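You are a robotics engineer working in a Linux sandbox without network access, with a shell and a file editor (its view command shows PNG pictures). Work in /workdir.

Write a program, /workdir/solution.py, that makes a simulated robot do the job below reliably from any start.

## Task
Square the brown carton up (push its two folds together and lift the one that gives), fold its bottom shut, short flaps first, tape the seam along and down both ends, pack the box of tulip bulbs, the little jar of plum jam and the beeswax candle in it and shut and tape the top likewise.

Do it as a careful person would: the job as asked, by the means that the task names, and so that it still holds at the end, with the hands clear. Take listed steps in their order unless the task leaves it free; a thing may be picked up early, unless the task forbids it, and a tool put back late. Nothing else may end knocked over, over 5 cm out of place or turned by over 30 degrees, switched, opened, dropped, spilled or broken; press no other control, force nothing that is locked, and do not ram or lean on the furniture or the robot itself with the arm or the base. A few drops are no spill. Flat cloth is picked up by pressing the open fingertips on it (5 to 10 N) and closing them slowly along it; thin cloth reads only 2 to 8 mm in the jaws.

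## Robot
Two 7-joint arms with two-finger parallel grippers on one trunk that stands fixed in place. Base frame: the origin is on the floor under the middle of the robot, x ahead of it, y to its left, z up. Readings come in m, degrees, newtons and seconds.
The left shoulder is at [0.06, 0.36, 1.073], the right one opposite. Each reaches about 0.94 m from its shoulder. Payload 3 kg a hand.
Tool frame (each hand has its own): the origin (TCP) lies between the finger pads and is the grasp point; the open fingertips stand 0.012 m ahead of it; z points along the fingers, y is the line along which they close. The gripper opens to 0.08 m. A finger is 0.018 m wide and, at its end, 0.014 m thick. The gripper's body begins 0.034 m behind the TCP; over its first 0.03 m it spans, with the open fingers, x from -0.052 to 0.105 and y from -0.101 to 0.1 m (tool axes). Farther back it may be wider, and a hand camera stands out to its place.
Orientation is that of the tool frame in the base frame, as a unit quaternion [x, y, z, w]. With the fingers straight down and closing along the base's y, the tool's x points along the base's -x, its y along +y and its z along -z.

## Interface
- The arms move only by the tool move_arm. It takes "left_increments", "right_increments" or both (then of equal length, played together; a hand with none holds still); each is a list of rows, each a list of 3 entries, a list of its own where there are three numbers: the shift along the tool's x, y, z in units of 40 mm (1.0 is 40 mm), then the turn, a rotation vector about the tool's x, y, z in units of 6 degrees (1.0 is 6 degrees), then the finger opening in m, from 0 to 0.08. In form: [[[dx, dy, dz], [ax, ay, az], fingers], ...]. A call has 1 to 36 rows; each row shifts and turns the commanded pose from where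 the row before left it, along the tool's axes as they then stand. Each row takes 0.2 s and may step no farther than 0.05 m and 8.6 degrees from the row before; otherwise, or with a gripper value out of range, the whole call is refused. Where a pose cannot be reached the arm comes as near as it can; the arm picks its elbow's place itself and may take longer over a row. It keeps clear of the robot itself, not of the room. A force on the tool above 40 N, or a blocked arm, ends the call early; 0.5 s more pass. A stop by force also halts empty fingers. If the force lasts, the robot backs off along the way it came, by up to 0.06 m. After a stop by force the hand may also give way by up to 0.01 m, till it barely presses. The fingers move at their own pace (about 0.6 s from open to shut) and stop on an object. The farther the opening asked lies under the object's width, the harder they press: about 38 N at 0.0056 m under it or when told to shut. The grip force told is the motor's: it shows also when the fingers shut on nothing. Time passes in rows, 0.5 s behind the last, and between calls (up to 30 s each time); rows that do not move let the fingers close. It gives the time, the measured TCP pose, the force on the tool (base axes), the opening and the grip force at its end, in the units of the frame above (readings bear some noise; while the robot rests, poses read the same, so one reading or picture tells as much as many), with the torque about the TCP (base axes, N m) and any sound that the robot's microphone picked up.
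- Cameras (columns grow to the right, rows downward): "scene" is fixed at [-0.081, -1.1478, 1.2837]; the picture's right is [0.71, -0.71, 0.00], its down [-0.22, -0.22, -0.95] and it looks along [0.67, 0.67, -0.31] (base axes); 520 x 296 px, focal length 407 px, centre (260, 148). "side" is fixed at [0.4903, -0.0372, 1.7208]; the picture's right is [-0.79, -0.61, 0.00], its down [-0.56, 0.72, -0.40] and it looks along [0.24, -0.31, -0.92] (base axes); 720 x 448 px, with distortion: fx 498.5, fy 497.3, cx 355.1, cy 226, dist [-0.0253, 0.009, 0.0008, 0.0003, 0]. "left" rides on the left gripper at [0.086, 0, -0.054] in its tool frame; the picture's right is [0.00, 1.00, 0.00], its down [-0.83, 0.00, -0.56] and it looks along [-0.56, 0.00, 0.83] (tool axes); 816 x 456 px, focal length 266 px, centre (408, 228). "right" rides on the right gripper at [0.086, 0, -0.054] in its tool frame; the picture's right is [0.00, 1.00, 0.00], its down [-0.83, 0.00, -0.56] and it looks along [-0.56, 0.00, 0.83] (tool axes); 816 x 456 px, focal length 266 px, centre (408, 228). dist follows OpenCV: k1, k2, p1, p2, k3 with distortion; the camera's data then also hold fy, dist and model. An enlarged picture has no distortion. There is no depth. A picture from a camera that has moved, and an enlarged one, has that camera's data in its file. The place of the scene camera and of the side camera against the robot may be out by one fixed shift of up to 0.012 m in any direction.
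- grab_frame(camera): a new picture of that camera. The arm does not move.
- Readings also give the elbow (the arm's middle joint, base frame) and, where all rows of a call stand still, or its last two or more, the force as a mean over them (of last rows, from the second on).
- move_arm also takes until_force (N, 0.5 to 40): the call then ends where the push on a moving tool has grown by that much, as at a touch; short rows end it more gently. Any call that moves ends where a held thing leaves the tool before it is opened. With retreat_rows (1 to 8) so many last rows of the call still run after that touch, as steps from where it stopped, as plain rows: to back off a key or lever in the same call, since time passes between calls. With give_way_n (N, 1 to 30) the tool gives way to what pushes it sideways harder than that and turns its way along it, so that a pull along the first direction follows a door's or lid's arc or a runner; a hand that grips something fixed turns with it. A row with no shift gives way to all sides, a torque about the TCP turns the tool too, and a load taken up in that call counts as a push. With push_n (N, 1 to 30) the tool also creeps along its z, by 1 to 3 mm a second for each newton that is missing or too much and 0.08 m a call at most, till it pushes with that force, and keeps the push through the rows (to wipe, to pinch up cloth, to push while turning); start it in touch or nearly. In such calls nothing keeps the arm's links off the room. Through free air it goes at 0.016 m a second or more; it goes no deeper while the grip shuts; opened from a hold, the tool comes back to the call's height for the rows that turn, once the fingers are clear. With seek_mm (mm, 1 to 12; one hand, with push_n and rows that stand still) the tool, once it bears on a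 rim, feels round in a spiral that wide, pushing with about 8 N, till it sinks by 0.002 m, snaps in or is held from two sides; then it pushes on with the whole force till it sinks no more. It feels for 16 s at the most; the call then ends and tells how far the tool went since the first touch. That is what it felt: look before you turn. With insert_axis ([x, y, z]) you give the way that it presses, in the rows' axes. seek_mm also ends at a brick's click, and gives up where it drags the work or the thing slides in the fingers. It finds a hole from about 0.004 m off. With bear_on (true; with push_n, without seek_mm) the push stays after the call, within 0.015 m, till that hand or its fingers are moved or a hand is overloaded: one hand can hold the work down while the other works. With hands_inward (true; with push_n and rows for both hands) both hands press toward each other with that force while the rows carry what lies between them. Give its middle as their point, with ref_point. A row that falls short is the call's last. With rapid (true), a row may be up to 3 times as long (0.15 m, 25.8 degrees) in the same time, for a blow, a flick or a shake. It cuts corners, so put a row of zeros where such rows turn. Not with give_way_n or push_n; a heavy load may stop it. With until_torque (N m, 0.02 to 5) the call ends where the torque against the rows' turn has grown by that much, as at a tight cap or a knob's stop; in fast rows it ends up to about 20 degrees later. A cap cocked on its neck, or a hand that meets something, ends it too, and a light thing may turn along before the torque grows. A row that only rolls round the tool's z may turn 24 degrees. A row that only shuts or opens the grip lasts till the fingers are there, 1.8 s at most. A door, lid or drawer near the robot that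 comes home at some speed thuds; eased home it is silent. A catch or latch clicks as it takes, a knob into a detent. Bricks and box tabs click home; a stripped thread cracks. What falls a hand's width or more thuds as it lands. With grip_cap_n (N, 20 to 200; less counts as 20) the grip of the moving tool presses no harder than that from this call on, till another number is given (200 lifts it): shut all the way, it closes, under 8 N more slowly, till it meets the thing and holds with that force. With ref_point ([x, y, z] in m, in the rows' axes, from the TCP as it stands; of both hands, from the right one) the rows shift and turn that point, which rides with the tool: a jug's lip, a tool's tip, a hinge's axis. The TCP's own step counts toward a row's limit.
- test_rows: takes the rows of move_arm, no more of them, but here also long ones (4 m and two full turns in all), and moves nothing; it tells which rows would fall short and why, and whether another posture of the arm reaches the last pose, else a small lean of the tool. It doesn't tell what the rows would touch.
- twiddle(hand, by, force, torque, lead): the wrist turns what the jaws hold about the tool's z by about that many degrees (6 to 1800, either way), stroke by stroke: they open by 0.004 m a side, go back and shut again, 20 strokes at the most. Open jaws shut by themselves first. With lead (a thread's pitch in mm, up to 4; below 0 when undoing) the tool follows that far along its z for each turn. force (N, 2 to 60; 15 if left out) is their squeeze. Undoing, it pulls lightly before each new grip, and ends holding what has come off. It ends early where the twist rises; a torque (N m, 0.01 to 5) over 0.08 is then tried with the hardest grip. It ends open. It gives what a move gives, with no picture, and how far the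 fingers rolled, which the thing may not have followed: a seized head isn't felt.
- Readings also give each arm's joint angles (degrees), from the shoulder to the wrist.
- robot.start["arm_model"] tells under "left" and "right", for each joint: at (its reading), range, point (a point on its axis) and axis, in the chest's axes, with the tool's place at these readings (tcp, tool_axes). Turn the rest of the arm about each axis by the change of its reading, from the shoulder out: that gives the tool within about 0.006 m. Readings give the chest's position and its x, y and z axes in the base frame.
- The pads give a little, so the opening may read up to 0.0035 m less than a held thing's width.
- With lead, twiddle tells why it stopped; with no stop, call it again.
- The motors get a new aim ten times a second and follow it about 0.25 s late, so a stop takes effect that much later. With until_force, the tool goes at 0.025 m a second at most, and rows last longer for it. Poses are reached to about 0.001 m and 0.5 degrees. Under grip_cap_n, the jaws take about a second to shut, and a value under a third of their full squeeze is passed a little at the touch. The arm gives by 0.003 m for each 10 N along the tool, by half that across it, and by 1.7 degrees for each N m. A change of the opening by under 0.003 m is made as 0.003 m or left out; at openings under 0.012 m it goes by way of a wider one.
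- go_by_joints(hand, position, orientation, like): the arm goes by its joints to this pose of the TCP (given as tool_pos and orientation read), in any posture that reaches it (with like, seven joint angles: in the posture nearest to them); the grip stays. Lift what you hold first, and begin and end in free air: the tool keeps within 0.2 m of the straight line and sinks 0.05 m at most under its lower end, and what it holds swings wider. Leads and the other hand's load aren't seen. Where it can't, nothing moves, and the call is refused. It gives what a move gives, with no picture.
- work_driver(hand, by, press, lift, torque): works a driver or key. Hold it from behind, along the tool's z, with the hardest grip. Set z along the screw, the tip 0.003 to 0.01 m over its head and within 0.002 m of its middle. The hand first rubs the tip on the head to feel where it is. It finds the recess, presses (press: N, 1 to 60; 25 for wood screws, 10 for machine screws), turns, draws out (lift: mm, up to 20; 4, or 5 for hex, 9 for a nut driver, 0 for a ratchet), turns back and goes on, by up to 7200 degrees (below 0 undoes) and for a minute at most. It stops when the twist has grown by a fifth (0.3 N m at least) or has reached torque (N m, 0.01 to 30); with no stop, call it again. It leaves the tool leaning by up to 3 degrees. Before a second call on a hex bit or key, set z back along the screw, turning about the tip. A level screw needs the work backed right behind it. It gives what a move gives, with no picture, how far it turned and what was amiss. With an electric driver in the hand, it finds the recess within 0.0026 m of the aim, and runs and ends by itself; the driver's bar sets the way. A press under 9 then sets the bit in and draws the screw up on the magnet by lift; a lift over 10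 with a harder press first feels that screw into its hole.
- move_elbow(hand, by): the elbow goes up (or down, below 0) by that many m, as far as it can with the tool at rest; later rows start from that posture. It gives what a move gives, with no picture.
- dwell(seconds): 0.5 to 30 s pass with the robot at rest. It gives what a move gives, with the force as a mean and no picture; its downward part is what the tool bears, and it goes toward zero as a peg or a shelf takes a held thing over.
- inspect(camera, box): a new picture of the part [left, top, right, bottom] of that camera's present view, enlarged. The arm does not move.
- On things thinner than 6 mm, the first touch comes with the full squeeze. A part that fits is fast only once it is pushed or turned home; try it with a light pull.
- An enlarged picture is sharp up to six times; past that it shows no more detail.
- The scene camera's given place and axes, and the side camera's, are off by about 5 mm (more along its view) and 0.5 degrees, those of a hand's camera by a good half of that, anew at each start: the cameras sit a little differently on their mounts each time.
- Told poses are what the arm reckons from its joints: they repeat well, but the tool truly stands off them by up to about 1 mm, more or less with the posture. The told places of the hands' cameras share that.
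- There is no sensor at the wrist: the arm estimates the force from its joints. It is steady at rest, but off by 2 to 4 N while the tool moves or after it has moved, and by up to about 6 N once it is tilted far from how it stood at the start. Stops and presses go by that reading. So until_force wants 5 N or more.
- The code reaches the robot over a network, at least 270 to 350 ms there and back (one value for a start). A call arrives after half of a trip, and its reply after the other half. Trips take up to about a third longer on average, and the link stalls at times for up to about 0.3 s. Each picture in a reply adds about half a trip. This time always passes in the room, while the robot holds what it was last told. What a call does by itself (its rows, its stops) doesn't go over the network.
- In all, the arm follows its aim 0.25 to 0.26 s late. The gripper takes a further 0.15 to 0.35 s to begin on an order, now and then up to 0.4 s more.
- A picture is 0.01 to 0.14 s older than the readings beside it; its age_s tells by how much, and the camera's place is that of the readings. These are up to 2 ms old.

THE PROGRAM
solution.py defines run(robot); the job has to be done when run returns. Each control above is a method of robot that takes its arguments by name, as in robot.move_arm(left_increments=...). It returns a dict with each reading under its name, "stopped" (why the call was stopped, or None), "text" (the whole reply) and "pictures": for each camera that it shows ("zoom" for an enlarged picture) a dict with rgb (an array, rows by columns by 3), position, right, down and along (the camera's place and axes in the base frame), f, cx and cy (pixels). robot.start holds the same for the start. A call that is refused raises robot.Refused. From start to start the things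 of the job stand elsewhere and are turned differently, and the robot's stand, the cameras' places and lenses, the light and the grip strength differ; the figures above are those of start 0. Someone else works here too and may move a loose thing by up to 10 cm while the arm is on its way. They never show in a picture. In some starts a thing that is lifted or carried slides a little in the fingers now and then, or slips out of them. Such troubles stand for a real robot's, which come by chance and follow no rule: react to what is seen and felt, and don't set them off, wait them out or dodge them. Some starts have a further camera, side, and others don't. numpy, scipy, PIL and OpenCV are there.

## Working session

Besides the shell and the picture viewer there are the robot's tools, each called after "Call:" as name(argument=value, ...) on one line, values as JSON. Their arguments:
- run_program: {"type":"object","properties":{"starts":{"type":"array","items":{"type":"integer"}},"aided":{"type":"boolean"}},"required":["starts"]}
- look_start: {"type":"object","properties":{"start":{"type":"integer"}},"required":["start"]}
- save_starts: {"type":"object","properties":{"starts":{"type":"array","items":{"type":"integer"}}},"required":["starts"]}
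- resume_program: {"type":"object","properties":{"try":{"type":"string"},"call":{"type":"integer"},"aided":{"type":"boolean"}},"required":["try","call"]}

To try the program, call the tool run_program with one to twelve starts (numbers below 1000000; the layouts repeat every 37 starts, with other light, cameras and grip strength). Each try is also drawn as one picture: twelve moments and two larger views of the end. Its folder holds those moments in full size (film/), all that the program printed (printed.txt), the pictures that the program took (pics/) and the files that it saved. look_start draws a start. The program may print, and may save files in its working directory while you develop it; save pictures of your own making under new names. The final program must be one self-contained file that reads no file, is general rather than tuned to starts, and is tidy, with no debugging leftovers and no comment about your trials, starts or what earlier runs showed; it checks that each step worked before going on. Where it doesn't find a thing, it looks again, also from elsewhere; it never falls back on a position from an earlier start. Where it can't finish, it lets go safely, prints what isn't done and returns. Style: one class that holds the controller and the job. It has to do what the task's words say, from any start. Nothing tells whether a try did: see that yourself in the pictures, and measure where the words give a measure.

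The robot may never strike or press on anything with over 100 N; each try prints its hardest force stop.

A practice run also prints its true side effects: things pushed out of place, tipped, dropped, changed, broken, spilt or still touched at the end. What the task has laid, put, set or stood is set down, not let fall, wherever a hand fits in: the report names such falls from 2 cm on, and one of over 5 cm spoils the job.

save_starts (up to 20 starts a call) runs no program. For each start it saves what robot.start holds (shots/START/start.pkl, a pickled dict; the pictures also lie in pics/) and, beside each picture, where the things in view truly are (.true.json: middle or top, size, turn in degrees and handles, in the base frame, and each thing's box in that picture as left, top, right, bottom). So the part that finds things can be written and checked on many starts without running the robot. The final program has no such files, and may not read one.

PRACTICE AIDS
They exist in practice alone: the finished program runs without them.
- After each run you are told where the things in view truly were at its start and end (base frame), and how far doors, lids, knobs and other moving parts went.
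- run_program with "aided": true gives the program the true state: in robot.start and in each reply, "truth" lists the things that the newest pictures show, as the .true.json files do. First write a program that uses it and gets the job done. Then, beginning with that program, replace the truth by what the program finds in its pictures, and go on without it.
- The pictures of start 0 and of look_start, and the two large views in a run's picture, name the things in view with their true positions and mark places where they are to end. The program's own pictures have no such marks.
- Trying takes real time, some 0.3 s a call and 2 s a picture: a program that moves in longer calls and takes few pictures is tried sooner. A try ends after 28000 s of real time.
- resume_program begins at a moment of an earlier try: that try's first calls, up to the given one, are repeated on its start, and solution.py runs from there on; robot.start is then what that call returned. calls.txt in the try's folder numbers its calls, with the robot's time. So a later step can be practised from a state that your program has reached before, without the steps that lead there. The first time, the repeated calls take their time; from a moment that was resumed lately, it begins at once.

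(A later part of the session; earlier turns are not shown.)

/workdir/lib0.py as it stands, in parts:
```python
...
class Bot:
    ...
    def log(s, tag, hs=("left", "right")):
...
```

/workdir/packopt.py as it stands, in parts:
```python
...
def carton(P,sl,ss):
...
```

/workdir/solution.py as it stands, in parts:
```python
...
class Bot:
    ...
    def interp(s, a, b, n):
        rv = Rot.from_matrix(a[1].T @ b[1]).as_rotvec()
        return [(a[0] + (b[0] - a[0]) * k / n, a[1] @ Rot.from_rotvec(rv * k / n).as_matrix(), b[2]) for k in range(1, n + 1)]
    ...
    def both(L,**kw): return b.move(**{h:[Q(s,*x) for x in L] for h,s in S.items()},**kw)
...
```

```bash
mkdir -p /workdir/src; cd /workdir/src; cat > a_head.py <<'EOF'
"""Makes up a flat carton, packs it and tapes it shut, with two arms and their hand cameras.

A pose is (position, rotation matrix, finger opening) of a tool in the base frame.
The carton's axes are `a` along its long walls and `n` across them.
"""
import itertools
import re

import cv2
import numpy as np
from scipy.optimize import least_squares
from scipy.spatial.transform import Rotation, Slerp

HANDS = ("left", "right")
UP = np.array([0.0, 0.0, 1.0])
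TABLE = 0.77
OPEN = 0.08
TIP = 0.012                         # the fingertips stand this far ahead of the TCP

# The carton: wall middles from its centre, flap length, card thickness, hinge heights.
HALF_A, HALF_N, FLAP, CARD = 0.1018, 0.0717, 0.071, 0.003
LONG_WALL, SHORT_WALL = 0.2, 0.14
RIM_BOTTOM_UP, RIM_UPRIGHT, SHORT_DROP = 0.167, 0.098, 0.004
FLOOR = 0.0075

# Places where both arms reach well.
FLAT_PLACE, FLAT_YAW = np.array([0.675, -0.19, TABLE]), -90.0
WORK_PLACE, STAND_YAW, TAPE_YAW = np.array([0.648, -0.135, TABLE]), -80.0, -20.0
WORK_EDGE = -0.47                   # loose things wait to the right of this line

TULIPS, JAR, CANDLE, GUN = "box of tulip bulbs", "jar of plum jam", "beeswax candle", "tape gun"
# Half length, half width, corner radius and height of each loose thing.
SHAPES = {TULIPS: (0.045, 0.026, 0.0, 0.042), JAR: (0.027, 0.027, 0.027, 0.068),
          CANDLE: (0.024, 0.024, 0.024, 0.054), GUN: (0.154, 0.063, 0.02, 0.058)}
# The hand is longer than the carton, so it goes in diagonally and tilted. For each good: its
# place along a and n, the hand's heading from a, its roll and pitch, and how deep it grips.
PACKING = {TULIPS: (0.049, 0.005, -61, 17, 22, 0.016), JAR: (-0.056, 0.031, 66, 17, 15, 0.020),
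           CANDLE: (-0.044, -0.030, -67, -17, 14, 0.016)}

GUN_GRIP = np.array([-0.035, -0.014, 0.03])     # on the handle, from the middle of the gun's foot
ROLLER = np.array([-0.175, -0.033, 0.0])        # the roller's axle in the frame of the tool that holds it


def unit(v):
    return np.asarray(v, float) / np.linalg.norm(v)


def turn(axis, degrees):
    return Rotation.from_rotvec(unit(axis) * np.radians(degrees)).as_matrix()


def heading(yaw):
    return np.array([np.cos(np.radians(yaw)), np.sin(np.radians(yaw)), 0.0])


def axes(yaw):
    return heading(yaw), heading(yaw + 90)


def wrap(degrees, period=360):
    return (degrees + period / 2) % period - period / 2


def frame(z, x):
    """The rotation whose z axis is z and whose x axis lies nearest to x."""
    z = unit(z)
    x = unit(x - z * (x @ z))
    return np.column_stack([x, np.cross(z, x), z])


def leaning(toward, lean, camera):
    """Fingers down, the wrist leaning `toward` a side by `lean` degrees, the camera on side `camera`."""
    return frame(-UP * np.cos(np.radians(lean)) - toward * np.sin(np.radians(lean)), camera)


def by_tip(tip, rotation, gap):
    return tip - rotation[:, 2] * TIP, rotation, gap


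def shifted(pose, by):
    return (pose[0] + by, *pose[1:])


def spaced(first, last, step=10):
    return np.linspace(first, last, int(np.ceil(abs(last - first) / step)) + 1)


def angle_between(first, second):
    return np.degrees(Rotation.from_matrix(first.T @ second).magnitude())


def block_distance(points, middle, yaw, shape):
    """How far the points lie outside an upright block with rounded corners."""
    half_a, half_n, radius, height = shape
    local = np.abs((points - middle) @ np.column_stack(axes(yaw))) - [half_a - radius, half_n - radius]
    sideways = np.linalg.norm(np.maximum(local, 0), axis=-1) + np.minimum(local.max(-1), 0) - radius
    return np.maximum(sideways, points[..., 2] - TABLE - height)


def hand_underside(gap):
    """Points of the hand that could meet something below it, in the tool frame."""
    fingers = [(x, s * (gap / 2 + y), z) for x in (-0.009, 0.009) for s in (-1, 1)
               for y, z in ((0, TIP), (0.014, TIP), (0.025, -0.021))]
    body = [(x, y, -0.034) for x in (-0.02, 0.02) for y in np.linspace(-0.102, 0.102, 9)]
    fittings = [(x, y, -0.043) for x in (-0.052, 0.075, 0.103) for y in (-0.02, 0.02)]
    return np.array(fingers + body + fittings)


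class CartonPacker:
    """The controller and the job. A step that fails raises RuntimeError."""

    def __init__(self, robot):
        self.robot = robot
        self.state = robot.start
        self.arms = {hand: self.arm_model(hand) for hand in HANDS}
        self.aim = {hand: (*self.pose(hand), OPEN) for hand in HANDS}
        self.held = None                # what the right hand holds
        self.heard = ""
        self.things = {}                # name: (middle of its foot, yaw)
        self.middle = self.yaw = None   # the carton's foot
        self.rim = None                 # height of the upper long flaps' hinges
        self.flaps = {}                 # the upper flaps' angles by outward direction; inward is positive
        self.mount = {hand: np.zeros(6) for hand in HANDS}
EOF
cat > b_motion.py <<'EOF'

    # ---------------------------------------------------------------- arms

    def arm_model(self, hand):
        model, chest = self.state["arm_model"][hand], np.array(self.state["chest position"])
        return {"at": np.radians(model["at"]), "range": np.radians(model["range"]).T,
                "point": np.array(model["point"]) + chest, "axis": np.array([unit(x) for x in model["axis"]]),
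                "tcp": np.array(model["tcp"]) + chest,
                "tool": Rotation.from_matrix(np.array(model["tool_axes"]).T).as_matrix()}

    def pose(self, hand):
        return (np.array(self.state[hand + "_tool_pos"], float),
                Rotation.from_quat(self.state[hand + "_orientation"]).as_matrix())

    def force(self, hand):
        return np.array(self.state[hand + "_wrist_force"], float)

    def gap(self, hand):
        return self.state[hand + "_finger_gap"]

    def joints(self, hand):
        return np.radians(self.state[hand + "_joint angles"])

    def forward(self, hand, joints):
        """The tool's position and rotation at these joint angles, and the Jacobian."""
        arm = self.arms[hand]
        turns = Rotation.from_rotvec(arm["axis"] * (joints - arm["at"])[:, None]).as_matrix()
        rotation, shift = np.eye(3), np.zeros(3)
        points, directions = np.zeros((7, 3)), np.zeros((7, 3))
        for i in range(7):
            points[i], directions[i] = rotation @ arm["point"][i] + shift, rotation @ arm["axis"][i]
            shift = shift + rotation @ (arm["point"][i] - turns[i] @ arm["point"][i])
            rotation = rotation @ turns[i]
        tcp = rotation @ arm["tcp"] + shift
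        return tcp, rotation @ arm["tool"], np.vstack([np.cross(directions, tcp - points).T, 0.3 * directions.T])

    def solve(self, hand, pose, joints, rounds=40):
        """Joint angles for the pose, away from the joints' ends, and how strained they are."""
        low, high = self.arms[hand]["range"]
        for left in range(rounds, 0, -1):
            position, rotation, jacobian = self.forward(hand, joints)
            error = np.r_[pose[0] - position, 0.3 * Rotation.from_matrix(pose[1] @ rotation.T).as_rotvec()]
            inverse = jacobian.T @ np.linalg.inv(jacobian @ jacobian.T + 2e-4 * np.eye(6))
            change = inverse @ error
            if left > 8:
                pull = -0.6 * ((2 * joints - low - high) / (high - low)) ** 5
                pull[2] -= 0.08 * joints[2]
                change += pull - inverse @ (jacobian @ pull)
            joints = np.clip(joints + change * min(1, 0.3 / (np.abs(change).max() + 1e-9)), low, high)
        strain = np.sum(((2 * joints - low - high) / (high - low)) ** 6) + 0.1 * abs(joints[2]) + 0.3 * (joints[5] < 0)
        return joints, strain + 1000 * np.linalg.norm(error)

    def posture(self, hand, pose, then=(), forearm=(0, 80, -80)):
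        """The least strained posture for the pose, from which the poses `then` can be followed."""
        reach = pose[0] - self.arms[hand]["point"][0]
        swing = np.degrees(np.arctan2(reach[1], reach[0])) * self.arms[hand]["axis"][0, 2]
        options = []
        for twist, roll in itertools.product(forearm, (-45, 60, -150)):
            first, strain = self.solve(hand, pose, np.radians([swing, 30, 0, 100, twist, 60, roll]))
            joints = first
            for later in then if strain < 3 else ():
                joints, later_strain = self.solve(hand, later, joints, 20)
                strain = max(strain, later_strain)
            options.append((strain, first))
        return min(options, key=lambda option: option[0])

    @staticmethod
    def rows_between(start, end, step, spin):
        return max(np.linalg.norm(end[0] - start[0]) / step, angle_between(start[1], end[1]) / spin)

    def move(self, left=None, right=None, step=0.04, spin=8.0, settle=0, **options):
        """Straight moves through a pose or a list of poses for each hand, the hands in step.

        A row goes `step` m and `spin` degrees at most. Returns whether it ended at an asked-for touch.
        """
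        given = {hand: [way] if isinstance(way, tuple) else list(way)
                 for hand, way in zip(HANDS, (left, right)) if way is not None}
        length = max(map(len, given.values()))
        ways = {hand: [self.aim[hand]] + way + way[-1:] * (length - len(way)) for hand, way in given.items()}
        path = {hand: [] for hand in ways}
        for i in range(length):
            count = max(1, int(np.ceil(max(self.rows_between(*way[i:i + 2], step, spin) for way in ways.values()) - 1e-6)))
            for hand, way in ways.items():
                (start, rotation, _), (end, final, gap) = way[i:i + 2]
                twist = Rotation.from_matrix(rotation.T @ final).as_rotvec()
                path[hand] += [(start + (end - start) * part, rotation @ Rotation.from_rotvec(twist * part).as_matrix(), gap)
                               for part in np.arange(1, count + 1) / count]
        return self.play({hand: poses + poses[-1:] * settle for hand, poses in path.items()}, options)

    def play(self, path, options):
        total = len(next(iter(path.values())))
        for first in range(0, total, 36):
            rows = {}
            for hand, poses in path.items():
                rows[hand + "_increments"] = [
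                    [(before[1].T @ (after[0] - before[0]) / 0.04).tolist(),
                     (np.degrees(Rotation.from_matrix(before[1].T @ after[1]).as_rotvec()) / 6).tolist(), float(after[2])]
                    for before, after in zip([self.aim[hand]] + poses[first:first + 35], poses[first:first + 36])]
            self.state = self.robot.move_arm(**rows, **options)
            text, stop = self.state["text"], self.state["stopped"]
            self.heard += " ".join(re.findall(r"heard: .*", text))
            self.aim.update({hand: poses[first:first + 36][-1] for hand, poses in path.items()})
            if stop:
                self.aim = {hand: (*self.pose(hand), self.aim[hand][2]) for hand in HANDS}
                if "as was asked" in stop:
                    return True
                if "left the tool" in stop and self.held is None:
                    done = first + int(re.search(r"row (\d+)", stop).group(1)) - 1
                    return self.move(**{hand: poses[min(done, total - 1):] for hand, poses in path.items()}, **options)
                raise RuntimeError(stop)
            if any(np.linalg.norm(self.pose(hand)[0] - self.aim[hand][0]) > 0.004 for hand in path) and "out of reach" in text:
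                self.aim.update({hand: (*self.pose(hand), self.aim[hand][2]) for hand in path})
                raise RuntimeError("a pose was out of reach")
        return False

    def travel(self, left=None, right=None, pace=1.0):
        """A move through free air along the joints, so that the wrists wind the right way round.

        Of a list of poses it goes to the first, in a posture that suits the others as well.
        """
        parts, curves, count = np.linspace(0, 1, 25), {}, 2
        for hand, way in zip(HANDS, (left, right)):
            if way is None:
                continue
            goal, *then = [way] if isinstance(way, tuple) else way
            start, end = self.joints(hand), self.posture(hand, goal, then)[1]
            positions, rotations, _ = map(np.array, zip(*[self.forward(hand, start + (end - start) * part) for part in parts]))
            for pose, index, share in ((self.aim[hand], 0, 1 - parts), (goal, -1, parts)):
                positions += np.outer(share, pose[0] - positions[index])
                twist = Rotation.from_matrix(pose[1] @ rotations[index].T).as_rotvec()
                rotations = Rotation.from_rotvec(np.outer(share, twist)).as_matrix() @ rotations
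            positions[:, 2] = np.maximum(positions[:, 2], np.linspace(positions[0, 2], positions[-1, 2], 25))
            poses = list(zip(positions, rotations))
            rows = max(self.rows_between(*pair, 0.05 * pace, 8.5 * pace) for pair in zip(poses, poses[1:]))
            count = max(count, int(np.ceil(25 * rows)))
            curves[hand] = positions, Slerp(parts, Rotation.from_matrix(rotations)), goal[2]
        times = np.linspace(0, 1, count + 1)[1:]
        self.move(step=0.05, spin=8.59, **{
            hand: [(np.array([np.interp(t, parts, column) for column in positions.T]), slerp(t).as_matrix(), gap) for t in times]
            for hand, (positions, slerp, gap) in curves.items()})

    def grip(self, hand, gap, **options):
        self.move(**{hand: (*self.aim[hand][:2], gap)}, **options)

    def rise(self, height, hands=HANDS):
        """Lifts the hands straight up till their TCPs are at least this high over the table."""
        lifts = {hand: TABLE + height - self.aim[hand][0][2] for hand in hands}
        ways = {hand: shifted(self.aim[hand], UP * lift) for hand, lift in lifts.items() if lift > 0.005}
        if ways:
            self.move(**ways)

    @staticmethod
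    def rest_pose(hand):
        position = {"left": [0.45, 0.30, TABLE + 0.33], "right": [0.53, -0.48, TABLE + 0.33]}[hand]
        return np.array(position), frame(-UP, heading(180)), OPEN
EOF
cat > d_job.py <<'EOF'

    # ---------------------------------------------------------------- loose things

    def clearance(self, points, skip):
        """The least distance of the points from all loose things but one."""
        return np.min([block_distance(points, *place, SHAPES[name]).min(-1)
                       for name, place in self.things.items() if name != skip], axis=0)

    def grasp_pose(self, name, foot, yaw, pitch, depth, gap=OPEN):
        """The hand on an upright good, its camera toward `yaw` and raised by `pitch` degrees."""
        return by_tip(foot + UP * (SHAPES[name][3] - depth), leaning(-heading(yaw), pitch, heading(yaw)), gap)

    def ease(self, name, pose):
        """How hard the pose is for the right hand: strain of the arm and lack of room."""
        room = self.clearance(pose[0] + hand_underside(pose[2]) @ pose[1].T, name)
        return self.posture("right", pose, forearm=(0,))[0] + 500 * max(0.0, 0.012 - room)

    def best_grasp(self, name, pitch, depth):
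        foot, yaw = self.things[name]
        yaws = (yaw, yaw + 180) if name == TULIPS else range(0, 360, 30)
        return min((self.grasp_pose(name, foot, option, pitch, depth) for option in yaws), key=lambda pose: self.ease(name, pose))

    def pick(self, name, pitch, depth):
        """Takes a good with the right hand and lifts it."""
        for _ in range(4):
            expected, pose = self.things[name][0], self.best_grasp(name, pitch, depth)
            self.travel(right=[shifted(pose, UP * 0.12), pose])
            self.find_thing(name)
            foot, yaw = self.things[name]
            was = np.degrees(np.arctan2(pose[1][1, 0], pose[1][0, 0]))
            twist = wrap(yaw - was, 180) if name == TULIPS else 0
            if np.linalg.norm(foot - expected) > 0.02 or abs(twist) > 15:
                continue
            pose = self.grasp_pose(name, foot, was + twist, pitch, depth)
            self.move(right=[shifted(pose, UP * 0.05), pose], step=0.025)
            self.grip("right", 0.0, grip_cap_n=20)
            if self.grips(name):
                self.held = name
                self.move(right=shifted(self.aim["right"], UP * 0.085), step=0.02)
                return
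            self.grip("right", OPEN)
            self.rise(0.18, ["right"])
        raise RuntimeError("could not take hold of the " + name)

    def grips(self, name):
        width = 0.024 if name == GUN else 2 * SHAPES[name][1]
        return -0.007 < self.gap("right") - width < 0.003

    def set_down(self, pose):
        """Lowers what the right hand holds till it stands, and lets it go."""
        name = self.held
        self.move(right=shifted(pose, UP * 0.02), step=0.025, settle=1)
        self.move(right=shifted(pose, -UP * 0.002), step=0.004, until_force=6)
        self.held = None
        self.grip("right", min(OPEN, self.gap("right") + 0.014))

    def free_spot(self, name, pitch, depth):
        """A place for a good outside the work area and off the flat carton's way there."""
        half_a, half_n = SHAPES[name][:2]
        ring = [(x * half_a, y * half_n, 0) for x, y in itertools.product((-1, 0, 1), repeat=2)]
        options = []
        for yaw in (90, 135, 180, 225, 270):
            feet = np.array([(x, y, TABLE) for x in np.arange(0.54, 0.84, 0.01) for y in np.arange(WORK_EDGE - 0.22, WORK_EDGE, 0.01)])
            outline = feet[:, None] + ring @ turn(UP, yaw).T
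            room = np.min([self.clearance(outline, name), WORK_EDGE + 0.02 - outline[..., 1].max(1), outline[..., 0].min(1) - 0.52]
                          + [block_distance(outline, self.middle + (FLAT_PLACE - self.middle) * part, self.yaw, (0.17, 0.119, 0, 0.01)).min(1)
                             for part in np.linspace(0, 1, 5)], axis=0)
            room = np.minimum(room, 0.035) - 0.04 * np.abs(feet[:, 0] - 0.68)
            for index in np.argsort(-room)[:12:4]:
                pose = self.grasp_pose(name, feet[index], yaw, pitch, depth, 2 * half_n + 0.014)
                options.append((self.ease(name, pose) - 100 * room[index], feet[index], yaw))
        return min(options, key=lambda option: option[0])[1:]

    def make_room(self):
        """Stands the goods aside that are where the carton is to be made up."""
        for name in (TULIPS, CANDLE, JAR):
            if self.things[name][0][1] + SHAPES[name][1] < WORK_EDGE:
                continue
            self.pick(name, 8, 0.02)
            spot = self.free_spot(name, 8, 0.02)
            pose = self.grasp_pose(name, *spot, 8, 0.02, 0.0)
            self.travel(right=[shifted(pose, UP * 0.085), pose], pace=0.6)
            self.set_down(pose)
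            self.things[name] = spot
            self.rise(0.17, ["right"])

    # ---------------------------------------------------------------- squaring up

    def lay_flat(self):
        """Slides the flat carton to its place under the fingertips: with one hand till both reach it."""
        for _ in range(6):
            away, twist = FLAT_PLACE - self.middle, wrap(FLAT_YAW - self.yaw)
            if np.linalg.norm(away) < 0.02 and abs(twist) < 4:
                return
            sides = {"right": 0} if np.linalg.norm(away) > 0.05 else {"left": -1, "right": 1}
            twist = np.clip(twist, -50, 50) if len(sides) == 2 else 0
            along = self.yaw if heading(self.yaw)[1] < 0.3 else self.yaw + 180

            def press(side, part, height):
                a = heading(along + twist * part)
                tip = self.middle + away * part + a * 0.12 * side + UP * (0.0095 + height)
                return by_tip(tip, frame(-UP, a * side), 0.03) if side else by_tip(tip, leaning(heading(180), 8, heading(180)), OPEN)

            def slide(*points, **options):
                self.move(**{hand: [press(side, *point) for point in points] for hand, side in sides.items()}, **options)

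            self.travel(**{hand: [press(side, 0, 0.12), press(side, 1, 0)] for hand, side in sides.items()})
            slide((0, 0.01), step=0.03, settle=1)
            slide((0, -0.005), step=0.004, settle=1)
            slide(*[(part, -0.005) for part in np.linspace(0, 1, 6)[1:]], step=0.01, spin=3, settle=1)
            slide((1, 0.03), (1, 0.22))
            self.middle, self.yaw = FLAT_PLACE, self.yaw + twist
            self.find_flat()
        raise RuntimeError("the flat carton would not slide to its place")

    def push_folds(self, extra):
        """Pushes the two folds together and lifts the one that gives; the left hand stays at its fold."""
        a = heading(self.yaw)
        near = self.middle - a * (LONG_WALL + SHORT_WALL) / 2
        hinge = near + a * LONG_WALL

        def finger(fold, inward, lean):
            rotation = leaning(-inward, lean, -inward)
            tilt = np.radians(lean)
            return by_tip(fold - inward * 0.009 * np.cos(tilt) + UP * 0.009 * abs(np.sin(tilt)), rotation, 0.0)

        def hands(angle, squeeze):
            swing = np.radians(angle)
            far = hinge + SHORT_WALL * (a * np.cos(swing) + UP * np.sin(swing)) - UP * 0.003
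            return (finger(near + a * squeeze + UP * 0.0015, a, np.interp(angle, [35, 75], [6, 30])),
                    finger(far - a * squeeze, -a, -8))

        left, right = hands(2, -0.018)
        self.travel(left=[shifted(left, UP * 0.1), hands(85, 0)[0]], right=[shifted(right, UP * 0.1), hands(85, 0)[1]])
        self.move(shifted(left, UP * 0.015), shifted(right, UP * 0.015), step=0.03, settle=1)
        self.move(*zip((left, right), hands(2, 0.008)), step=0.004, settle=1)
        self.move(*zip(*[hands(angle, squeeze + extra) for angle, squeeze in ((4.5, 0.011), (7, 0.014), (10, 0.015), (15, 0.013))]),
                  step=0.003, settle=1)
        self.move(*zip(*[hands(angle, np.interp(angle, [20, 30, 45], [0.010, 0.005, 0.0025])) for angle in spaced(20, 85, 5)]),
                  step=0.01, spin=3, settle=1)
        self.move(right=[hands(angle, 0.002 - 0.0005 * (85 - angle))[1] for angle in spaced(80, 40)], step=0.015)

    def corner_pose(self, angle, press):
        """The right fingertips astride the raised fold of the opened carton."""
        a, n = axes(self.yaw)
        gap, swing = 0.024, np.radians(angle)
        rotation = leaning(a, 90 - np.interp(angle, [60, 90, 120, 170], [35, 48, 62, 85]), -n)
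        fold = self.middle + a * (LONG_WALL - SHORT_WALL) / 2 + UP * 0.0035 + SHORT_WALL * (a * np.cos(swing) + UP * np.sin(swing))
        inward = -a * np.cos(swing / 2) - UP * np.sin(swing / 2)
        depth = gap / 2 / np.tan(swing / 2) - 0.0035 / np.sin(swing / 2)
        return by_tip(fold + inward * (depth + press), rotation, gap)

    def open_tube(self):
        for extra in (0.0, 0.003, 0.005):
            self.push_folds(extra)
            self.rise(0.2, ["right"])
            self.travel(right=[shifted(self.corner_pose(60, -0.10), UP * 0.04)] + [self.corner_pose(x, 0) for x in (45, 90, 135)])
            self.wall = 42
            self.find_tube(["right"])
            if self.wall > 30:
                return
            self.leave_fold()
            self.find_flat()
            self.lay_flat()
        raise RuntimeError("the flat carton did not open")

    def leave_fold(self):
        a = heading(self.yaw)
        self.move(left=[shifted(self.aim["left"], UP * 0.01 - a * 0.03), shifted(self.aim["left"], UP * 0.27 - a * 0.05)])

    def bend_square(self):
        """Bends the walls well past square, so that they spring back to square."""
        self.move(right=self.corner_pose(self.wall, -0.025), step=0.03)
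        self.move(right=self.corner_pose(self.wall, 0.010), step=0.005)
        self.move(right=[self.corner_pose(angle, 0.009) for angle in spaced(self.wall + 3, 85, 5)], step=0.01, spin=3)
        self.leave_fold()
        self.move(right=[self.corner_pose(angle, 0.006) for angle in spaced(90, 125, 5)], step=0.01, spin=3, settle=2)
        angle = 125
        while angle < 140 and np.linalg.norm(self.force("right")) < 17:
            angle += 4
            self.move(right=self.corner_pose(angle, 0.006), step=0.005, settle=2)
        self.move(right=[self.corner_pose(x, 0.003 - 0.0006 * max(0, 110 - x)) for x in spaced(angle, 70)], step=0.015, spin=3)
        self.move(right=shifted(self.corner_pose(75, -0.11), UP * 0.05))
        self.wall = 86
        self.find_tube(HANDS)
        if abs(self.wall - 90) > 15:
            raise RuntimeError("the carton does not stay square")

    # ---------------------------------------------------------------- moving the carton

    @staticmethod
    def clamp_pose(point, inward, toward, tilt, gap):
        """Fingertips flat on a wall at `point`, the fingers tilted `toward` a direction along it."""
        tilt = np.radians(tilt)
        rotation = frame(inward * np.cos(tilt) + toward * np.sin(tilt), -toward)
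        return by_tip(point - inward * 0.009 * abs(np.sin(tilt)), rotation, gap)

    def carry(self, clamp, lift, squeeze):
        """Takes the carton between both hands along clamp(side, part, squeeze), part from 0 to 1."""
        def hands(part, press, height=0.0):
            return [shifted(clamp(side, part, press), UP * height) for side in (-1, 1)]

        parts = np.linspace(0, 1, 19)
        self.travel(*zip(hands(0, -0.05, 0.14), *[hands(part, 0, lift(part)) for part in parts[::3]]))
        self.move(*zip(hands(0, -0.04), hands(0, -0.012)), step=0.03, settle=1)
        self.move(*hands(0, squeeze), step=0.004, settle=2)
        self.check_clamp()
        self.move(*hands(0, squeeze, lift(0)), step=0.01)
        self.move(*zip(*[hands(part, squeeze, lift(part)) for part in parts[1:]]), step=0.02, spin=5, settle=1)
        self.check_clamp()
        self.move(*hands(1, squeeze, -0.001), step=0.004, settle=1)
        self.move(*hands(1, -0.03), step=0.01)
        self.move(*hands(1, -0.06, 0.2))

    def check_clamp(self):
        between = unit(self.pose("left")[0] - self.pose("right")[0])
        if (self.force("left") - self.force("right")) @ between / 2 < 3:
            raise RuntimeError("the carton is not between the hands")

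    def stand_bottom_up(self):
        """Tips the squared tube onto its top flaps."""
        swing = np.radians(self.wall)
        start = self.middle + heading(self.yaw) * SHORT_WALL / 2 * (np.cos(swing) - 1) + UP * (0.003 + SHORT_WALL / 2 * np.sin(swing))
        end, yaw = WORK_PLACE + UP * 0.118, self.yaw

        def clamp(side, part, squeeze):
            a, n = axes(yaw + (STAND_YAW - yaw) * part)
            tipped = turn(a, -90 * part)
            point = start + (end - start) * part + tipped @ (UP * 0.027 + a * 0.027 / np.tan(swing) - n * 0.005)
            return self.clamp_pose(point + side * a * (HALF_A + CARD / 2 - squeeze), -side * a, tipped @ turn(a, 40) @ -UP, 10, 0.035)

        self.carry(clamp, lambda part: np.interp(part, [0, 1 / 3, 2 / 3, 1], [0.03, 0.06, 0.05, 0.02]), 0.004)
        self.stands(STAND_YAW, RIM_BOTTOM_UP)

    def turn_over(self):
        """Turns the carton end over end onto its taped bottom."""
        start, end, yaw = self.middle + UP * 0.108, WORK_PLACE + UP * 0.063, self.yaw

        def clamp(side, part, squeeze):
            n = heading(yaw + (TAPE_YAW - yaw) * part + 90)
            point = start + (end - start) * part - side * n * (HALF_N + CARD / 2 - squeeze)
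            return self.clamp_pose(point, side * n, turn(n, 180 * part) @ UP, np.interp(part, [0, 1 / 3, 2 / 3, 1], [-14, -6, 6, 14]), 0.05)

        self.carry(clamp, lambda part: np.interp(part, np.arange(7) / 6, [0.022, 0.075, 0.087, 0.085, 0.082, 0.07, 0.022]), 0.005)
        self.stands(TAPE_YAW, RIM_UPRIGHT)

    def stands(self, yaw, rim):
        """Looks at the carton that was just set down with its upper flaps standing."""
        self.middle, self.yaw, self.rim = WORK_PLACE, yaw, rim
        self.flaps = dict.fromkeys((0, 90, 180, 270), 0.0)
        self.view_carton()

    def view_carton(self):
        """Looks at the standing carton with both hands, from the two sides that they reach best."""
        out = heading(self.yaw + (90 if self.yaw > -50 else 180))
        self.rise(self.rim + 0.11)
        self.travel(*[(self.middle + out * 0.13 * side + UP * (self.rim + 0.17), leaning(out * side, 0, out * side), OPEN) for side in (1, -1)])
        self.find_carton(HANDS)

    def swing_round(self):
        """Slides the open carton to the taping place by a standing long flap."""
        for _ in range(3):
            away, twist = WORK_PLACE - self.middle, TAPE_YAW - self.yaw
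            if np.linalg.norm(away) < 0.015 and abs(twist) < 5:
                return

            def pinch(part, gap, height=0.0):
                a, n = axes(self.yaw + twist * part)
                return self.middle + away * part - n * HALF_N + UP * (self.rim + 0.051 + height), frame(-UP, -a), gap

            self.travel(self.rest_pose("left"), [pinch(0, 0.04, 0.07), pinch(1, 0.04)])
            self.move(right=pinch(0, 0.04), step=0.02)
            self.grip("right", 0.0, grip_cap_n=20)
            self.move(right=[pinch(part, 0.0, 0.001) for part in np.linspace(0, 1, 7)[1:]], step=0.015, spin=5)
            self.grip("right", 0.04)
            self.middle, self.yaw = WORK_PLACE, TAPE_YAW
            self.view_carton()
        raise RuntimeError("the carton would not slide to the taping place")

    # ---------------------------------------------------------------- flaps

    def flap_frame(self, flap, angle):
        """The middle of the flap's hinge, the direction to its free edge and its outer face's normal."""
        out, fold = heading(self.yaw + flap), np.radians(angle)
        reach, height = (HALF_N, self.rim) if flap % 180 else (HALF_A, self.rim - SHORT_DROP)
        return self.middle + out * reach + UP * height, UP * np.cos(fold) - out * np.sin(fold), out * np.cos(fold) + UP * np.sin(fold)

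    def on_flap(self, flap, angle, side, rotation, radius, clear=0.0):
        """Where a fingertip touches the flap's outer (side 1) or inner (side -1) face."""
        hinge, along, face = self.flap_frame(flap, angle)
        x, y, z = rotation.T
        face, point = face * side, hinge + along * radius
        if z @ face > 0:                # the flap's edge bears on the finger's flank
            face, point = unit(face - z * (z @ face)), hinge + along * FLAP + z * (FLAP - radius)
        return point + face * (CARD / 2 + clear + 0.009 * abs(face @ x) + 0.007 * abs(face @ y))

    def both_fingers(self, flap, angle, side, lean, clear=0.0, radius=0.056, gap=0.04):
        """Both fingertips side by side on a flap, the camera outward."""
        out = heading(self.yaw + flap)
        rotation = leaning(out, lean, out)
        return by_tip(self.on_flap(flap, angle, side, rotation, radius, clear), rotation, gap)

    def sweep(self, flaps, pose, first, last):
        """Moves two opposite flaps at once, so that the pushes cancel. pose(flap, angle, clear)."""
        def hands(angle, clear=0.0, height=0.0):
            return [shifted(pose(flap, angle, clear), UP * height) for flap in flaps]

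        angles = spaced(first, last)
        self.rise(self.rim + 0.13)
        self.travel(*zip(hands(first, 0.016, 0.08), *[hands(angle) for angle in angles[::3]]))
        self.move(*hands(first, 0.016), step=0.025)
        self.move(*zip(*map(hands, angles)), step=0.012, settle=2)
        back = spaced(last, 0.45 * last)
        self.move(*zip(*map(hands, back), hands(back[-1], 0.01, 0.03)), step=0.015)

    def fold_bottom_shorts(self):
        """Folds the short flaps in deep, the hands passing between the standing long flaps."""
        def pose(flap, angle, clear):
            out = heading(self.yaw + flap)
            rotation = leaning(out, 15, -heading(self.yaw + 90))
            tip = self.on_flap(flap, angle, 1, rotation, np.interp(angle, [45, 90, 135], [0.05, 0.042, 0.045]), clear)
            return by_tip(tip + rotation[:, 1] * np.sign(rotation[:, 1] @ out) * (OPEN / 2 + 0.007), rotation, OPEN)

        self.sweep((180, 0), pose, 0, 135)
        self.flaps.update({0: 70, 180: 70})
        self.view_carton()

    def spread_top(self):
        """Bends the top flaps outward, so that a hand can reach down into the carton."""
        self.sweep((90, 270), lambda flap, angle, clear: self.both_fingers(flap, angle, -1, 8, clear), 0, -115)
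        self.sweep((180, 0), lambda flap, angle, clear: self.both_fingers(flap, angle, -1, 8 if flap else -5, clear), 0, -115)
        self.flaps = dict.fromkeys(self.flaps, -60.0)
        self.view_carton()

    def fold_top_shorts(self):
        def pose(flap, angle, clear):
            lean = np.interp(angle, [-60, 60], [10, 28] if flap else [-5, 18])
            return self.both_fingers(flap, angle, 1, lean, clear, np.interp(angle, [0, 45, 90], [0.057, 0.055, 0.04]))

        self.sweep((180, 0), pose, min(self.flaps[0], self.flaps[180]), 106)
        self.flaps.update({0: 50, 180: 50})
        self.view_carton()

    def fold_longs(self):
        """The left hand holds the short flaps down for the first long flap, then folds the second and holds both."""
        a, n = axes(self.yaw)

        def on_shorts(height):
            tip = self.middle + n * 0.047 + UP * (self.rim - SHORT_DROP + CARD / 2 + height)
            return by_tip(tip, leaning(n, 5, n), OPEN)

        def first(angle, clear=0.0):
            if self.flaps[270] < -15:
                pose = self.both_fingers(270, angle, 1, np.interp(angle, [-50, 30], [10, 28]), clear,
                                         np.interp(angle, [0, 45, 90], [0.057, 0.055, 0.04]), 0.02)
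            else:                       # pressed on its edge, a standing flap folds without tipping the carton
                hinge, along, face = self.flap_frame(270, angle)
                rotation = leaning(-n, 28, -n)
                tip = hinge + along * np.interp(angle, [0, 45, 60, 90], [0.069, 0.067, 0.06, 0.04])
                pose = by_tip(tip + face * np.interp(angle, [45, 90], [0.0015, 0.004]) - rotation[:, 2] * clear, rotation, 0.02)
            return shifted(pose, a * np.interp(angle, [30, 80], [0.03, 0.07]) - UP * np.interp(angle, [80, 90], [0, 0.005]))

        def second(angle, clear=0.0):
            rotation = leaning(-a, 12, -a)
            tip = self.on_flap(90, angle, 1, rotation, np.interp(angle, [0, 60, 90], [0.057, 0.054, HALF_N - 0.027]), clear)
            return by_tip(tip - n * 0.027 - a * 0.065 - UP * np.interp(angle, [80, 90], [0, 0.005]), rotation, 0.04)

        start = min(self.flaps[270], 10)
        self.travel([on_shorts(0.11), on_shorts(0)], [shifted(first(start, 0.03), UP * 0.06), first(90)])
        self.move(on_shorts(0.05), first(start, 0.016), step=0.02)
        self.move(left=on_shorts(-0.003), step=0.006, settle=2)
        self.move(right=[first(angle) for angle in spaced(start, 90)], step=0.006, settle=2)
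        self.check_shut("right")
        start = min(self.flaps[90], 10)
        self.move(left=[on_shorts(0.11), shifted(on_shorts(0.13), n * 0.06 - a * 0.06)], step=0.025)
        self.travel(left=[shifted(second(start, 0.012), UP * 0.06), second(90)])
        self.move(left=second(start, 0.012), step=0.02)
        self.move(left=[second(angle) for angle in spaced(start, 90)], step=0.008, settle=2)
        self.check_shut("left")
        self.move(right=shifted(self.aim["right"], UP * 0.08 - n * 0.06), step=0.02)
        self.flaps = dict.fromkeys(self.flaps, 90.0)

    def check_shut(self, hand):
        """The hand must bear on a flap that lies level."""
        position, rotation = self.pose(hand)
        height = (position + rotation[:, 2] * TIP)[2] - 0.009 * abs(rotation[2, 0]) - TABLE - self.rim
        if self.force(hand)[2] < 4 or not -0.003 < height < 0.008:
            raise RuntimeError("a long flap did not fold flat")

    # ---------------------------------------------------------------- tape

    def gun_grasp(self, gap):
        foot, yaw = self.things[GUN]
        return foot + turn(UP, yaw) @ GUN_GRIP, frame(-UP, -heading(yaw)), gap

    def take_gun(self):
        for _ in range(4):
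            expected, pose = self.things[GUN][0], self.gun_grasp(0.06)
            self.travel(right=[shifted(pose, UP * 0.16), pose])
            self.find_thing(GUN)
            if np.linalg.norm(self.things[GUN][0] - expected) > 0.02:
                continue
            pose = self.gun_grasp(0.06)
            self.move(right=[shifted(pose, UP * 0.06), pose], step=0.025)
            self.grip("right", 0.0, grip_cap_n=200)
            if self.grips(GUN):
                self.held = GUN
                self.rise(0.3, ["right"])
                return
            self.grip("right", 0.06)
            self.rise(0.2, ["right"])
        raise RuntimeError("could not take hold of the tape gun")

    def put_gun_back(self):
        pose = self.gun_grasp(0.0)
        self.travel(right=[shifted(pose, UP * 0.22), pose], pace=0.75)
        self.set_down(pose)
        self.grip("right", 0.06)
        self.rise(0.22, ["right"])

    def gun_pose(self, along, height, lean):
        """The roller's axle at `along` on the seam and `height` over the top; the handle leans on by `lean`."""
        a, n = axes(self.yaw)
        rotation = frame(n, UP * np.cos(np.radians(lean)) - a * np.sin(np.radians(lean)))
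        return self.middle - a * along + UP * (self.rim + CARD + height) - rotation @ ROLLER, rotation, 0.0

    def tape(self):
        """Tapes up the far end, along the seam and down the near end, while the left hand holds the carton."""
        a, n = axes(self.yaw)
        tail = -0.055

        def roll(*points, **options):
            self.move(right=[self.gun_pose(*point) for point in points], **options)

        def beside_seam(height):
            return by_tip(self.middle + n * 0.058 + UP * (self.rim + CARD + 0.005 + height), leaning(n, 32, n), OPEN)

        self.travel(right=(self.middle - n * 0.17 + a * 0.05 + UP * (self.rim + 0.13), leaning(-n, 10, -n), OPEN))
        self.find_carton(HANDS)
        self.take_gun()
        self.travel(right=[self.gun_pose(-0.16, 0.05, -25), self.gun_pose(0, 0, 10), self.gun_pose(0.11, tail, 60)], pace=0.75)
        self.find_roller()
        roll((-0.135, tail, -25), step=0.02, settle=1)
        self.heard = ""
        roll((-0.111, tail, -25), step=0.004, settle=2)
        roll((-0.111, 0.0, -25), step=0.005)
        roll((-0.110, 0.008, -25), (-0.104, 0.013, -25), (-0.095, 0.012, -22), step=0.003)
        roll((-0.08, 0.008, -15), (-0.05, 0.007, -10), step=0.005, settle=2)
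        if "rip" not in self.heard:
            raise RuntimeError("the tape did not stick")
        lifted = shifted(self.aim["left"], UP * 0.07 - a * 0.02)
        self.move(left=lifted, step=0.015)
        self.move(left=shifted(lifted, n * 0.15))
        self.travel(left=[shifted(beside_seam(0.06), n * 0.07), beside_seam(0)])
        self.move(left=beside_seam(0.01), step=0.02)
        self.move(left=beside_seam(-0.006), step=0.004, settle=1)
        roll((0.0, 0.008, 10), (0.05, 0.008, 25), (0.095, 0.008, 40), step=0.008, settle=1)
        roll((0.102, 0.009, 45), (0.109, 0.006, 50), (0.112, 0.0, 55), (0.112, -0.01, 60), step=0.003)
        roll((0.111, tail, 60), step=0.005, settle=2)
        lean = 44
        while "snap" not in self.heard and lean > 30:
            lean -= 4
            roll((0.111, tail, lean), step=0.008, spin=2, settle=2)
        if "snap" not in self.heard:
            raise RuntimeError("the tape was not cut")
        roll((0.16, tail, lean), step=0.008)
        self.move(shifted(self.aim["left"], UP * 0.1 + n * 0.08), self.gun_pose(0.17, 0.08, lean), step=0.02)
        roll((0.05, 0.15, 10))
        self.put_gun_back()
        self.view_carton()

    # ---------------------------------------------------------------- packing

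    def pack(self, name):
        along, across, bearing, roll, pitch, depth = PACKING[name]
        self.travel(left=self.rest_pose("left"))
        self.pick(name, pitch, depth)
        a, n = axes(self.yaw)
        foot = self.middle + a * along + n * across + UP * (FLOOR + SHAPES[name][1] * abs(np.sin(np.radians(roll))))
        position, rotation, _ = self.grasp_pose(name, np.zeros(3), self.yaw + bearing, pitch, depth)
        tilt = turn(heading(self.yaw + bearing), roll)
        pose = foot + tilt @ position, tilt @ rotation, 0.0
        self.rise(0.21, ["right"])
        self.travel(right=[shifted(pose, UP * 0.16), pose], pace=0.6)
        self.set_down(pose)
        self.move(right=shifted(self.aim["right"], UP * 0.05), step=0.01)
        del self.things[name]
        self.view_carton()

    # ---------------------------------------------------------------- the job

    def steps(self):
        return [self.survey, self.make_room, self.lay_flat, self.open_tube, self.bend_square, self.stand_bottom_up,
                self.fold_bottom_shorts, self.swing_round, self.fold_longs, self.tape, self.turn_over, self.spread_top,
                lambda: self.pack(TULIPS), lambda: self.pack(JAR), lambda: self.pack(CANDLE),
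                self.fold_top_shorts, self.fold_longs, self.tape]
EOF
cat > c_vision.py <<'EOF'

    # ---------------------------------------------------------------- looking

    def look(self, hand):
        return self.robot.grab_frame(camera=hand)["pictures"][hand]

    def survey(self):
        rotation = frame(-UP, heading(180))
        self.rise(0.3)
        self.travel((np.array([0.55, -0.03, TABLE + 0.33]), rotation, OPEN), (np.array([0.55, -0.52, TABLE + 0.33]), rotation, OPEN))
        self.find_all()
        self.travel(left=self.rest_pose("left"))
EOF
cat > z_dev.py <<'EOF'


# ======================= development harness =======================
import json, pickle, base64, traceback, time
class Proxy:
    def __init__(s, robot, dev): s.r = robot; s.d = dev; s.start = robot.start; s.Refused = robot.Refused
    def __getattr__(s, name):
        def call(**kw):
            r = getattr(s.r, name)(**kw); s.d.note(name, kw, r); return r
        return call
TN = {TULIPS: "box of tulip bulbs", JAR: "little jar of plum jam", CANDLE: "beeswax candle", GUN: "teal tape gun"}
class Dev(CartonPacker):
    def __init__(s, robot):
        s.f = open("log.txt", "w"); s.pf = open("looks.jsonl", "w"); s.n = 0; s.T = {}; s.tag = ""; s.first = 0; s.t0 = time.time()
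        s.seen(robot.start)
        if SAVED:
            s.__dict__.update(pickle.loads(base64.b64decode(SAVED))); s.robot = Proxy(robot, s)
            if "left_tool_pos" in robot.start: s.state = robot.start
        else: CartonPacker.__init__(s, Proxy(robot, s))
    def out(s, *a): print(*a, file=s.f, flush=True)
    def seen(s, r):
        tr = r.get("truth") or []
        s.now = {t["name"]: t for t in (tr["things"] if isinstance(tr, dict) else tr)}; s.T.update(s.now)
    def summary(s):
        T = s.now; o = ""
        if "brown carton" in T: t = T["brown carton"]; o += "(%s) y%s t%s " % (" ".join("%.0f" % (1000 * x) for x in t["centre"]), t["yaw"], t["tilt"])
        g = lambda n: "%.0f" % T["brown carton " + n]["now"] if "brown carton " + n in T else "?"
        o += "w" + (g("left wall") if g("left wall") != "?" else g("right wall"))
        e = "top" if s.rim == RIM_UPRIGHT else "bottom"
        return o + " " + e[0] + "[" + " ".join(g("%s %s flap" % (k, e)) for k in ("left", "right", "front", "back")) + "]"
    def note(s, name, kw, r):
        s.n += 1; s.seen(r)
        who = [f.name for f in traceback.extract_stack()[:-2] if f.name not in ("call", "play", "move", "run", "work", "<lambda>", "<module>", "go")][-2:]
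        f = lambda v, k, n: " ".join(("%." + str(n) + "f") % (x * k) for x in v)
        o = "#%d t%.0f %s" % (s.n, r.get("t", -1), ">".join(who))
        if name == "move_arm":
            for h in HANDS:
                if h + "_increments" in kw: o += " |%s p(%s) F(%s) g%.1f" % (h[0].upper(), f(r[h + "_tool_pos"], 1000, 0), f(r[h + "_wrist_force"], 1, 0), 1000 * r[h + "_finger_gap"])
            if r["stopped"]: o += " STOP " + str(r["stopped"])[11:90]
            ex = [l for l in r["text"].split("\n") if l and not l.startswith(("left_", "right_", "t:", "chest", "stopped in", "stops so far")) and "joints allow" not in l and "mean" not in l]
            if ex: o += " TXT " + " / ".join(ex)[:200]
            if s.now: o += " >> " + s.summary()
        elif "pictures" in r:
            h = kw.get("camera")
            print(json.dumps(dict(n=s.n, who=who, cam=h, truth=s.now, rim=s.rim, held=s.held, flaps=s.flaps, middle=None if s.middle is None else s.middle.tolist(), yaw=s.yaw, wall=getattr(s, "wall", None),
                  things={k: [v[0].tolist(), float(v[1])] for k, v in s.things.items()}, tool=[r.get(h + "_tool_pos"), r.get(h + "_orientation"), r.get(h + "_finger_gap")],
                  position=np.array(next(iter(r["pictures"].values()))["position"]).tolist())), file=s.pf, flush=True)
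        s.out(o)
    def go(s):
        steps = s.steps()
        for i in range(s.first, min(len(steps), LAST)):
            s.first = i
            keep = {k: v for k, v in s.__dict__.items() if k not in ("f", "pf", "robot", "t0", "now") and k not in SKIP}
            keep["state"] = {k: v for k, v in s.state.items() if k not in ("pictures", "truth", "arm_model")}
            open("stage%d.txt" % i, "w").write("%d %s" % (s.n, base64.b64encode(pickle.dumps(keep)).decode()))
            s.out("=== stage", i, steps[i].__name__, "call", s.n, "real %.0f" % (time.time() - s.t0))
            try: steps[i]()
            except (RuntimeError, s.robot.Refused) as e:
                s.out("FAILED", e, s.state["left_joint angles"], s.state["right_joint angles"]); s.robot.grab_frame(camera="scene"); return
        s.out("=== end", s.n)
SKIP = ()
class Aided(Dev):
    def true_thing(s, name):
        t = s.T[TN[name]]; return np.array([*t["centre"][:2], TABLE]), t["yaw"]
    def true_flat(s):
        c = s.T["brown carton"]; s.yaw = c["yaw"]; s.middle = np.array([*c["centre"][:2], TABLE]) + 0.07 * heading(s.yaw)
    def find_all(s):
        for h in HANDS: s.look(h)
        s.things = {k: s.true_thing(k) for k in TN}; s.true_flat()
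    def find_thing(s, name): s.look("right"); s.things[name] = s.true_thing(name)
    def find_flat(s): s.look("right"); s.true_flat()
    def find_tube(s, hands):
        for h in hands: s.look(h)
        s.true_flat(); s.wall = (s.now.get("brown carton left wall") or s.now["brown carton right wall"])["now"]
    def find_roller(s): s.look("right")
    def find_carton(s, hands):
        for h in hands: s.look(h)
        e = "top" if s.rim == RIM_UPRIGHT else "bottom"
        F = [s.T["brown carton %s %s flap" % (k, e)] for k in ("left", "right", "front", "back")]
        P = np.array([t["pivot"] for t in F]); s.middle = np.array([*P[:, :2].mean(0), TABLE]); d = P[3] - P[2]
        ax = np.array(F[2]["axis"]); s.yaw = s.yaw + wrap(np.degrees(np.arctan2(ax[1], ax[0])) - s.yaw, 180)
        for t, p in zip(F, P):
            d = p - s.middle; s.flaps[int(round((np.degrees(np.arctan2(d[1], d[0])) - s.yaw) / 90) % 4) * 90] = t["now"]
        s.out("carton", s.middle.round(4), round(s.yaw, 1), s.flaps, P[:, 2] - TABLE)
def run(robot):
    (Aided if AIDED else Dev)(robot).go()
EOF
cd ..; cat > build.py <<'EOF'
import sys,glob,argparse
p=argparse.ArgumentParser(); p.add_argument('--resume'); p.add_argument('--stage',type=int); p.add_argument('--last',type=int,default=99); p.add_argument('--see',action='store_true'); p.add_argument('--final',action='store_true')
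a=p.parse_args()
src=''.join(open(f).read() for f in sorted(glob.glob('src/[a-y]_*.py')) if a.final or 'y_' not in f)
if not a.final:
    saved=''
    if a.resume:
        d=glob.glob('runs/%s_*'%a.resume)[0]; n,saved=open('%s/stage%d.txt'%(d,a.stage)).read().split(); print('resume',d.split('/')[1],'call',n)
    src+='\nSAVED=%r\nLAST=%d\nAIDED=%r\n'%(saved,a.last,not a.see)+open('src/z_dev.py').read()
open('solution.py','w').write(src); compile(src,'solution.py','exec')
EOF
python3 build.py --last 6; python3 -c "
import json
for s in (19,3,26):
  import truth; T=truth.things(s); print(T['teal tape gun'])"
```

```text
{'name': 'teal tape gun', 'centre': [0.731, -0.725, 0.799], 'size': [0.307, 0.125, 0.058], 'yaw': 0.0, 'tilt': 0, 'foot_top_z': [0.77, 0.828], 'handles': [[0.637, -0.742, 0.799]]}
{'name': 'teal tape gun', 'centre': [0.731, -0.666, 0.799], 'size': [0.307, 0.125, 0.058], 'yaw': 6.0, 'tilt': 0, 'foot_top_z': [0.77, 0.828], 'handles': [[0.639, -0.692, 0.799]], 'box': [0, 236, 26, 315]}
{'name': 'teal tape gun', 'centre': [0.744, -0.679, 0.799], 'size': [0.307, 0.125, 0.058], 'yaw': 6.0, 'tilt': 0, 'foot_top_z': [0.77, 0.828], 'handles': [[0.653, -0.706, 0.799]], 'box': [0, 265, 74, 362]}
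```

```bash
cd /workdir; sed -i 's/GUN_GRIP = np.array(\[-0.035, -0.014, 0.03\])/GUN_GRIP = np.array([-0.035, -0.017, 0.03])/' src/a_head.py; sed -i 's|tipped @ (UP \* 0.027 + a \* 0.027 / np.tan(swing) - n \* 0.005)|tipped @ (UP + a / np.tan(swing)) * 0.02|; s|            a, n = axes(yaw + (STAND_YAW - yaw) \* part)|            a = heading(yaw + (STAND_YAW - yaw) * part)|' src/d_job.py; python3 build.py --last 6
cat > lg <<'EOF'
#!/bin/bash
# lg [run-prefix|-] [sed] [width]
cd /workdir; if [ -z "$1" ] || [ "$1" = "-" ]; then d=$(ls -d runs/* | tail -1); else d=$(ls -d runs/$1_*); fi; echo $d $(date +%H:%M)
sed -e "${2:-s/a/a/}" $d/log.txt | cut -c1-${3:-200}
EOF
```

```text
(no output)
```

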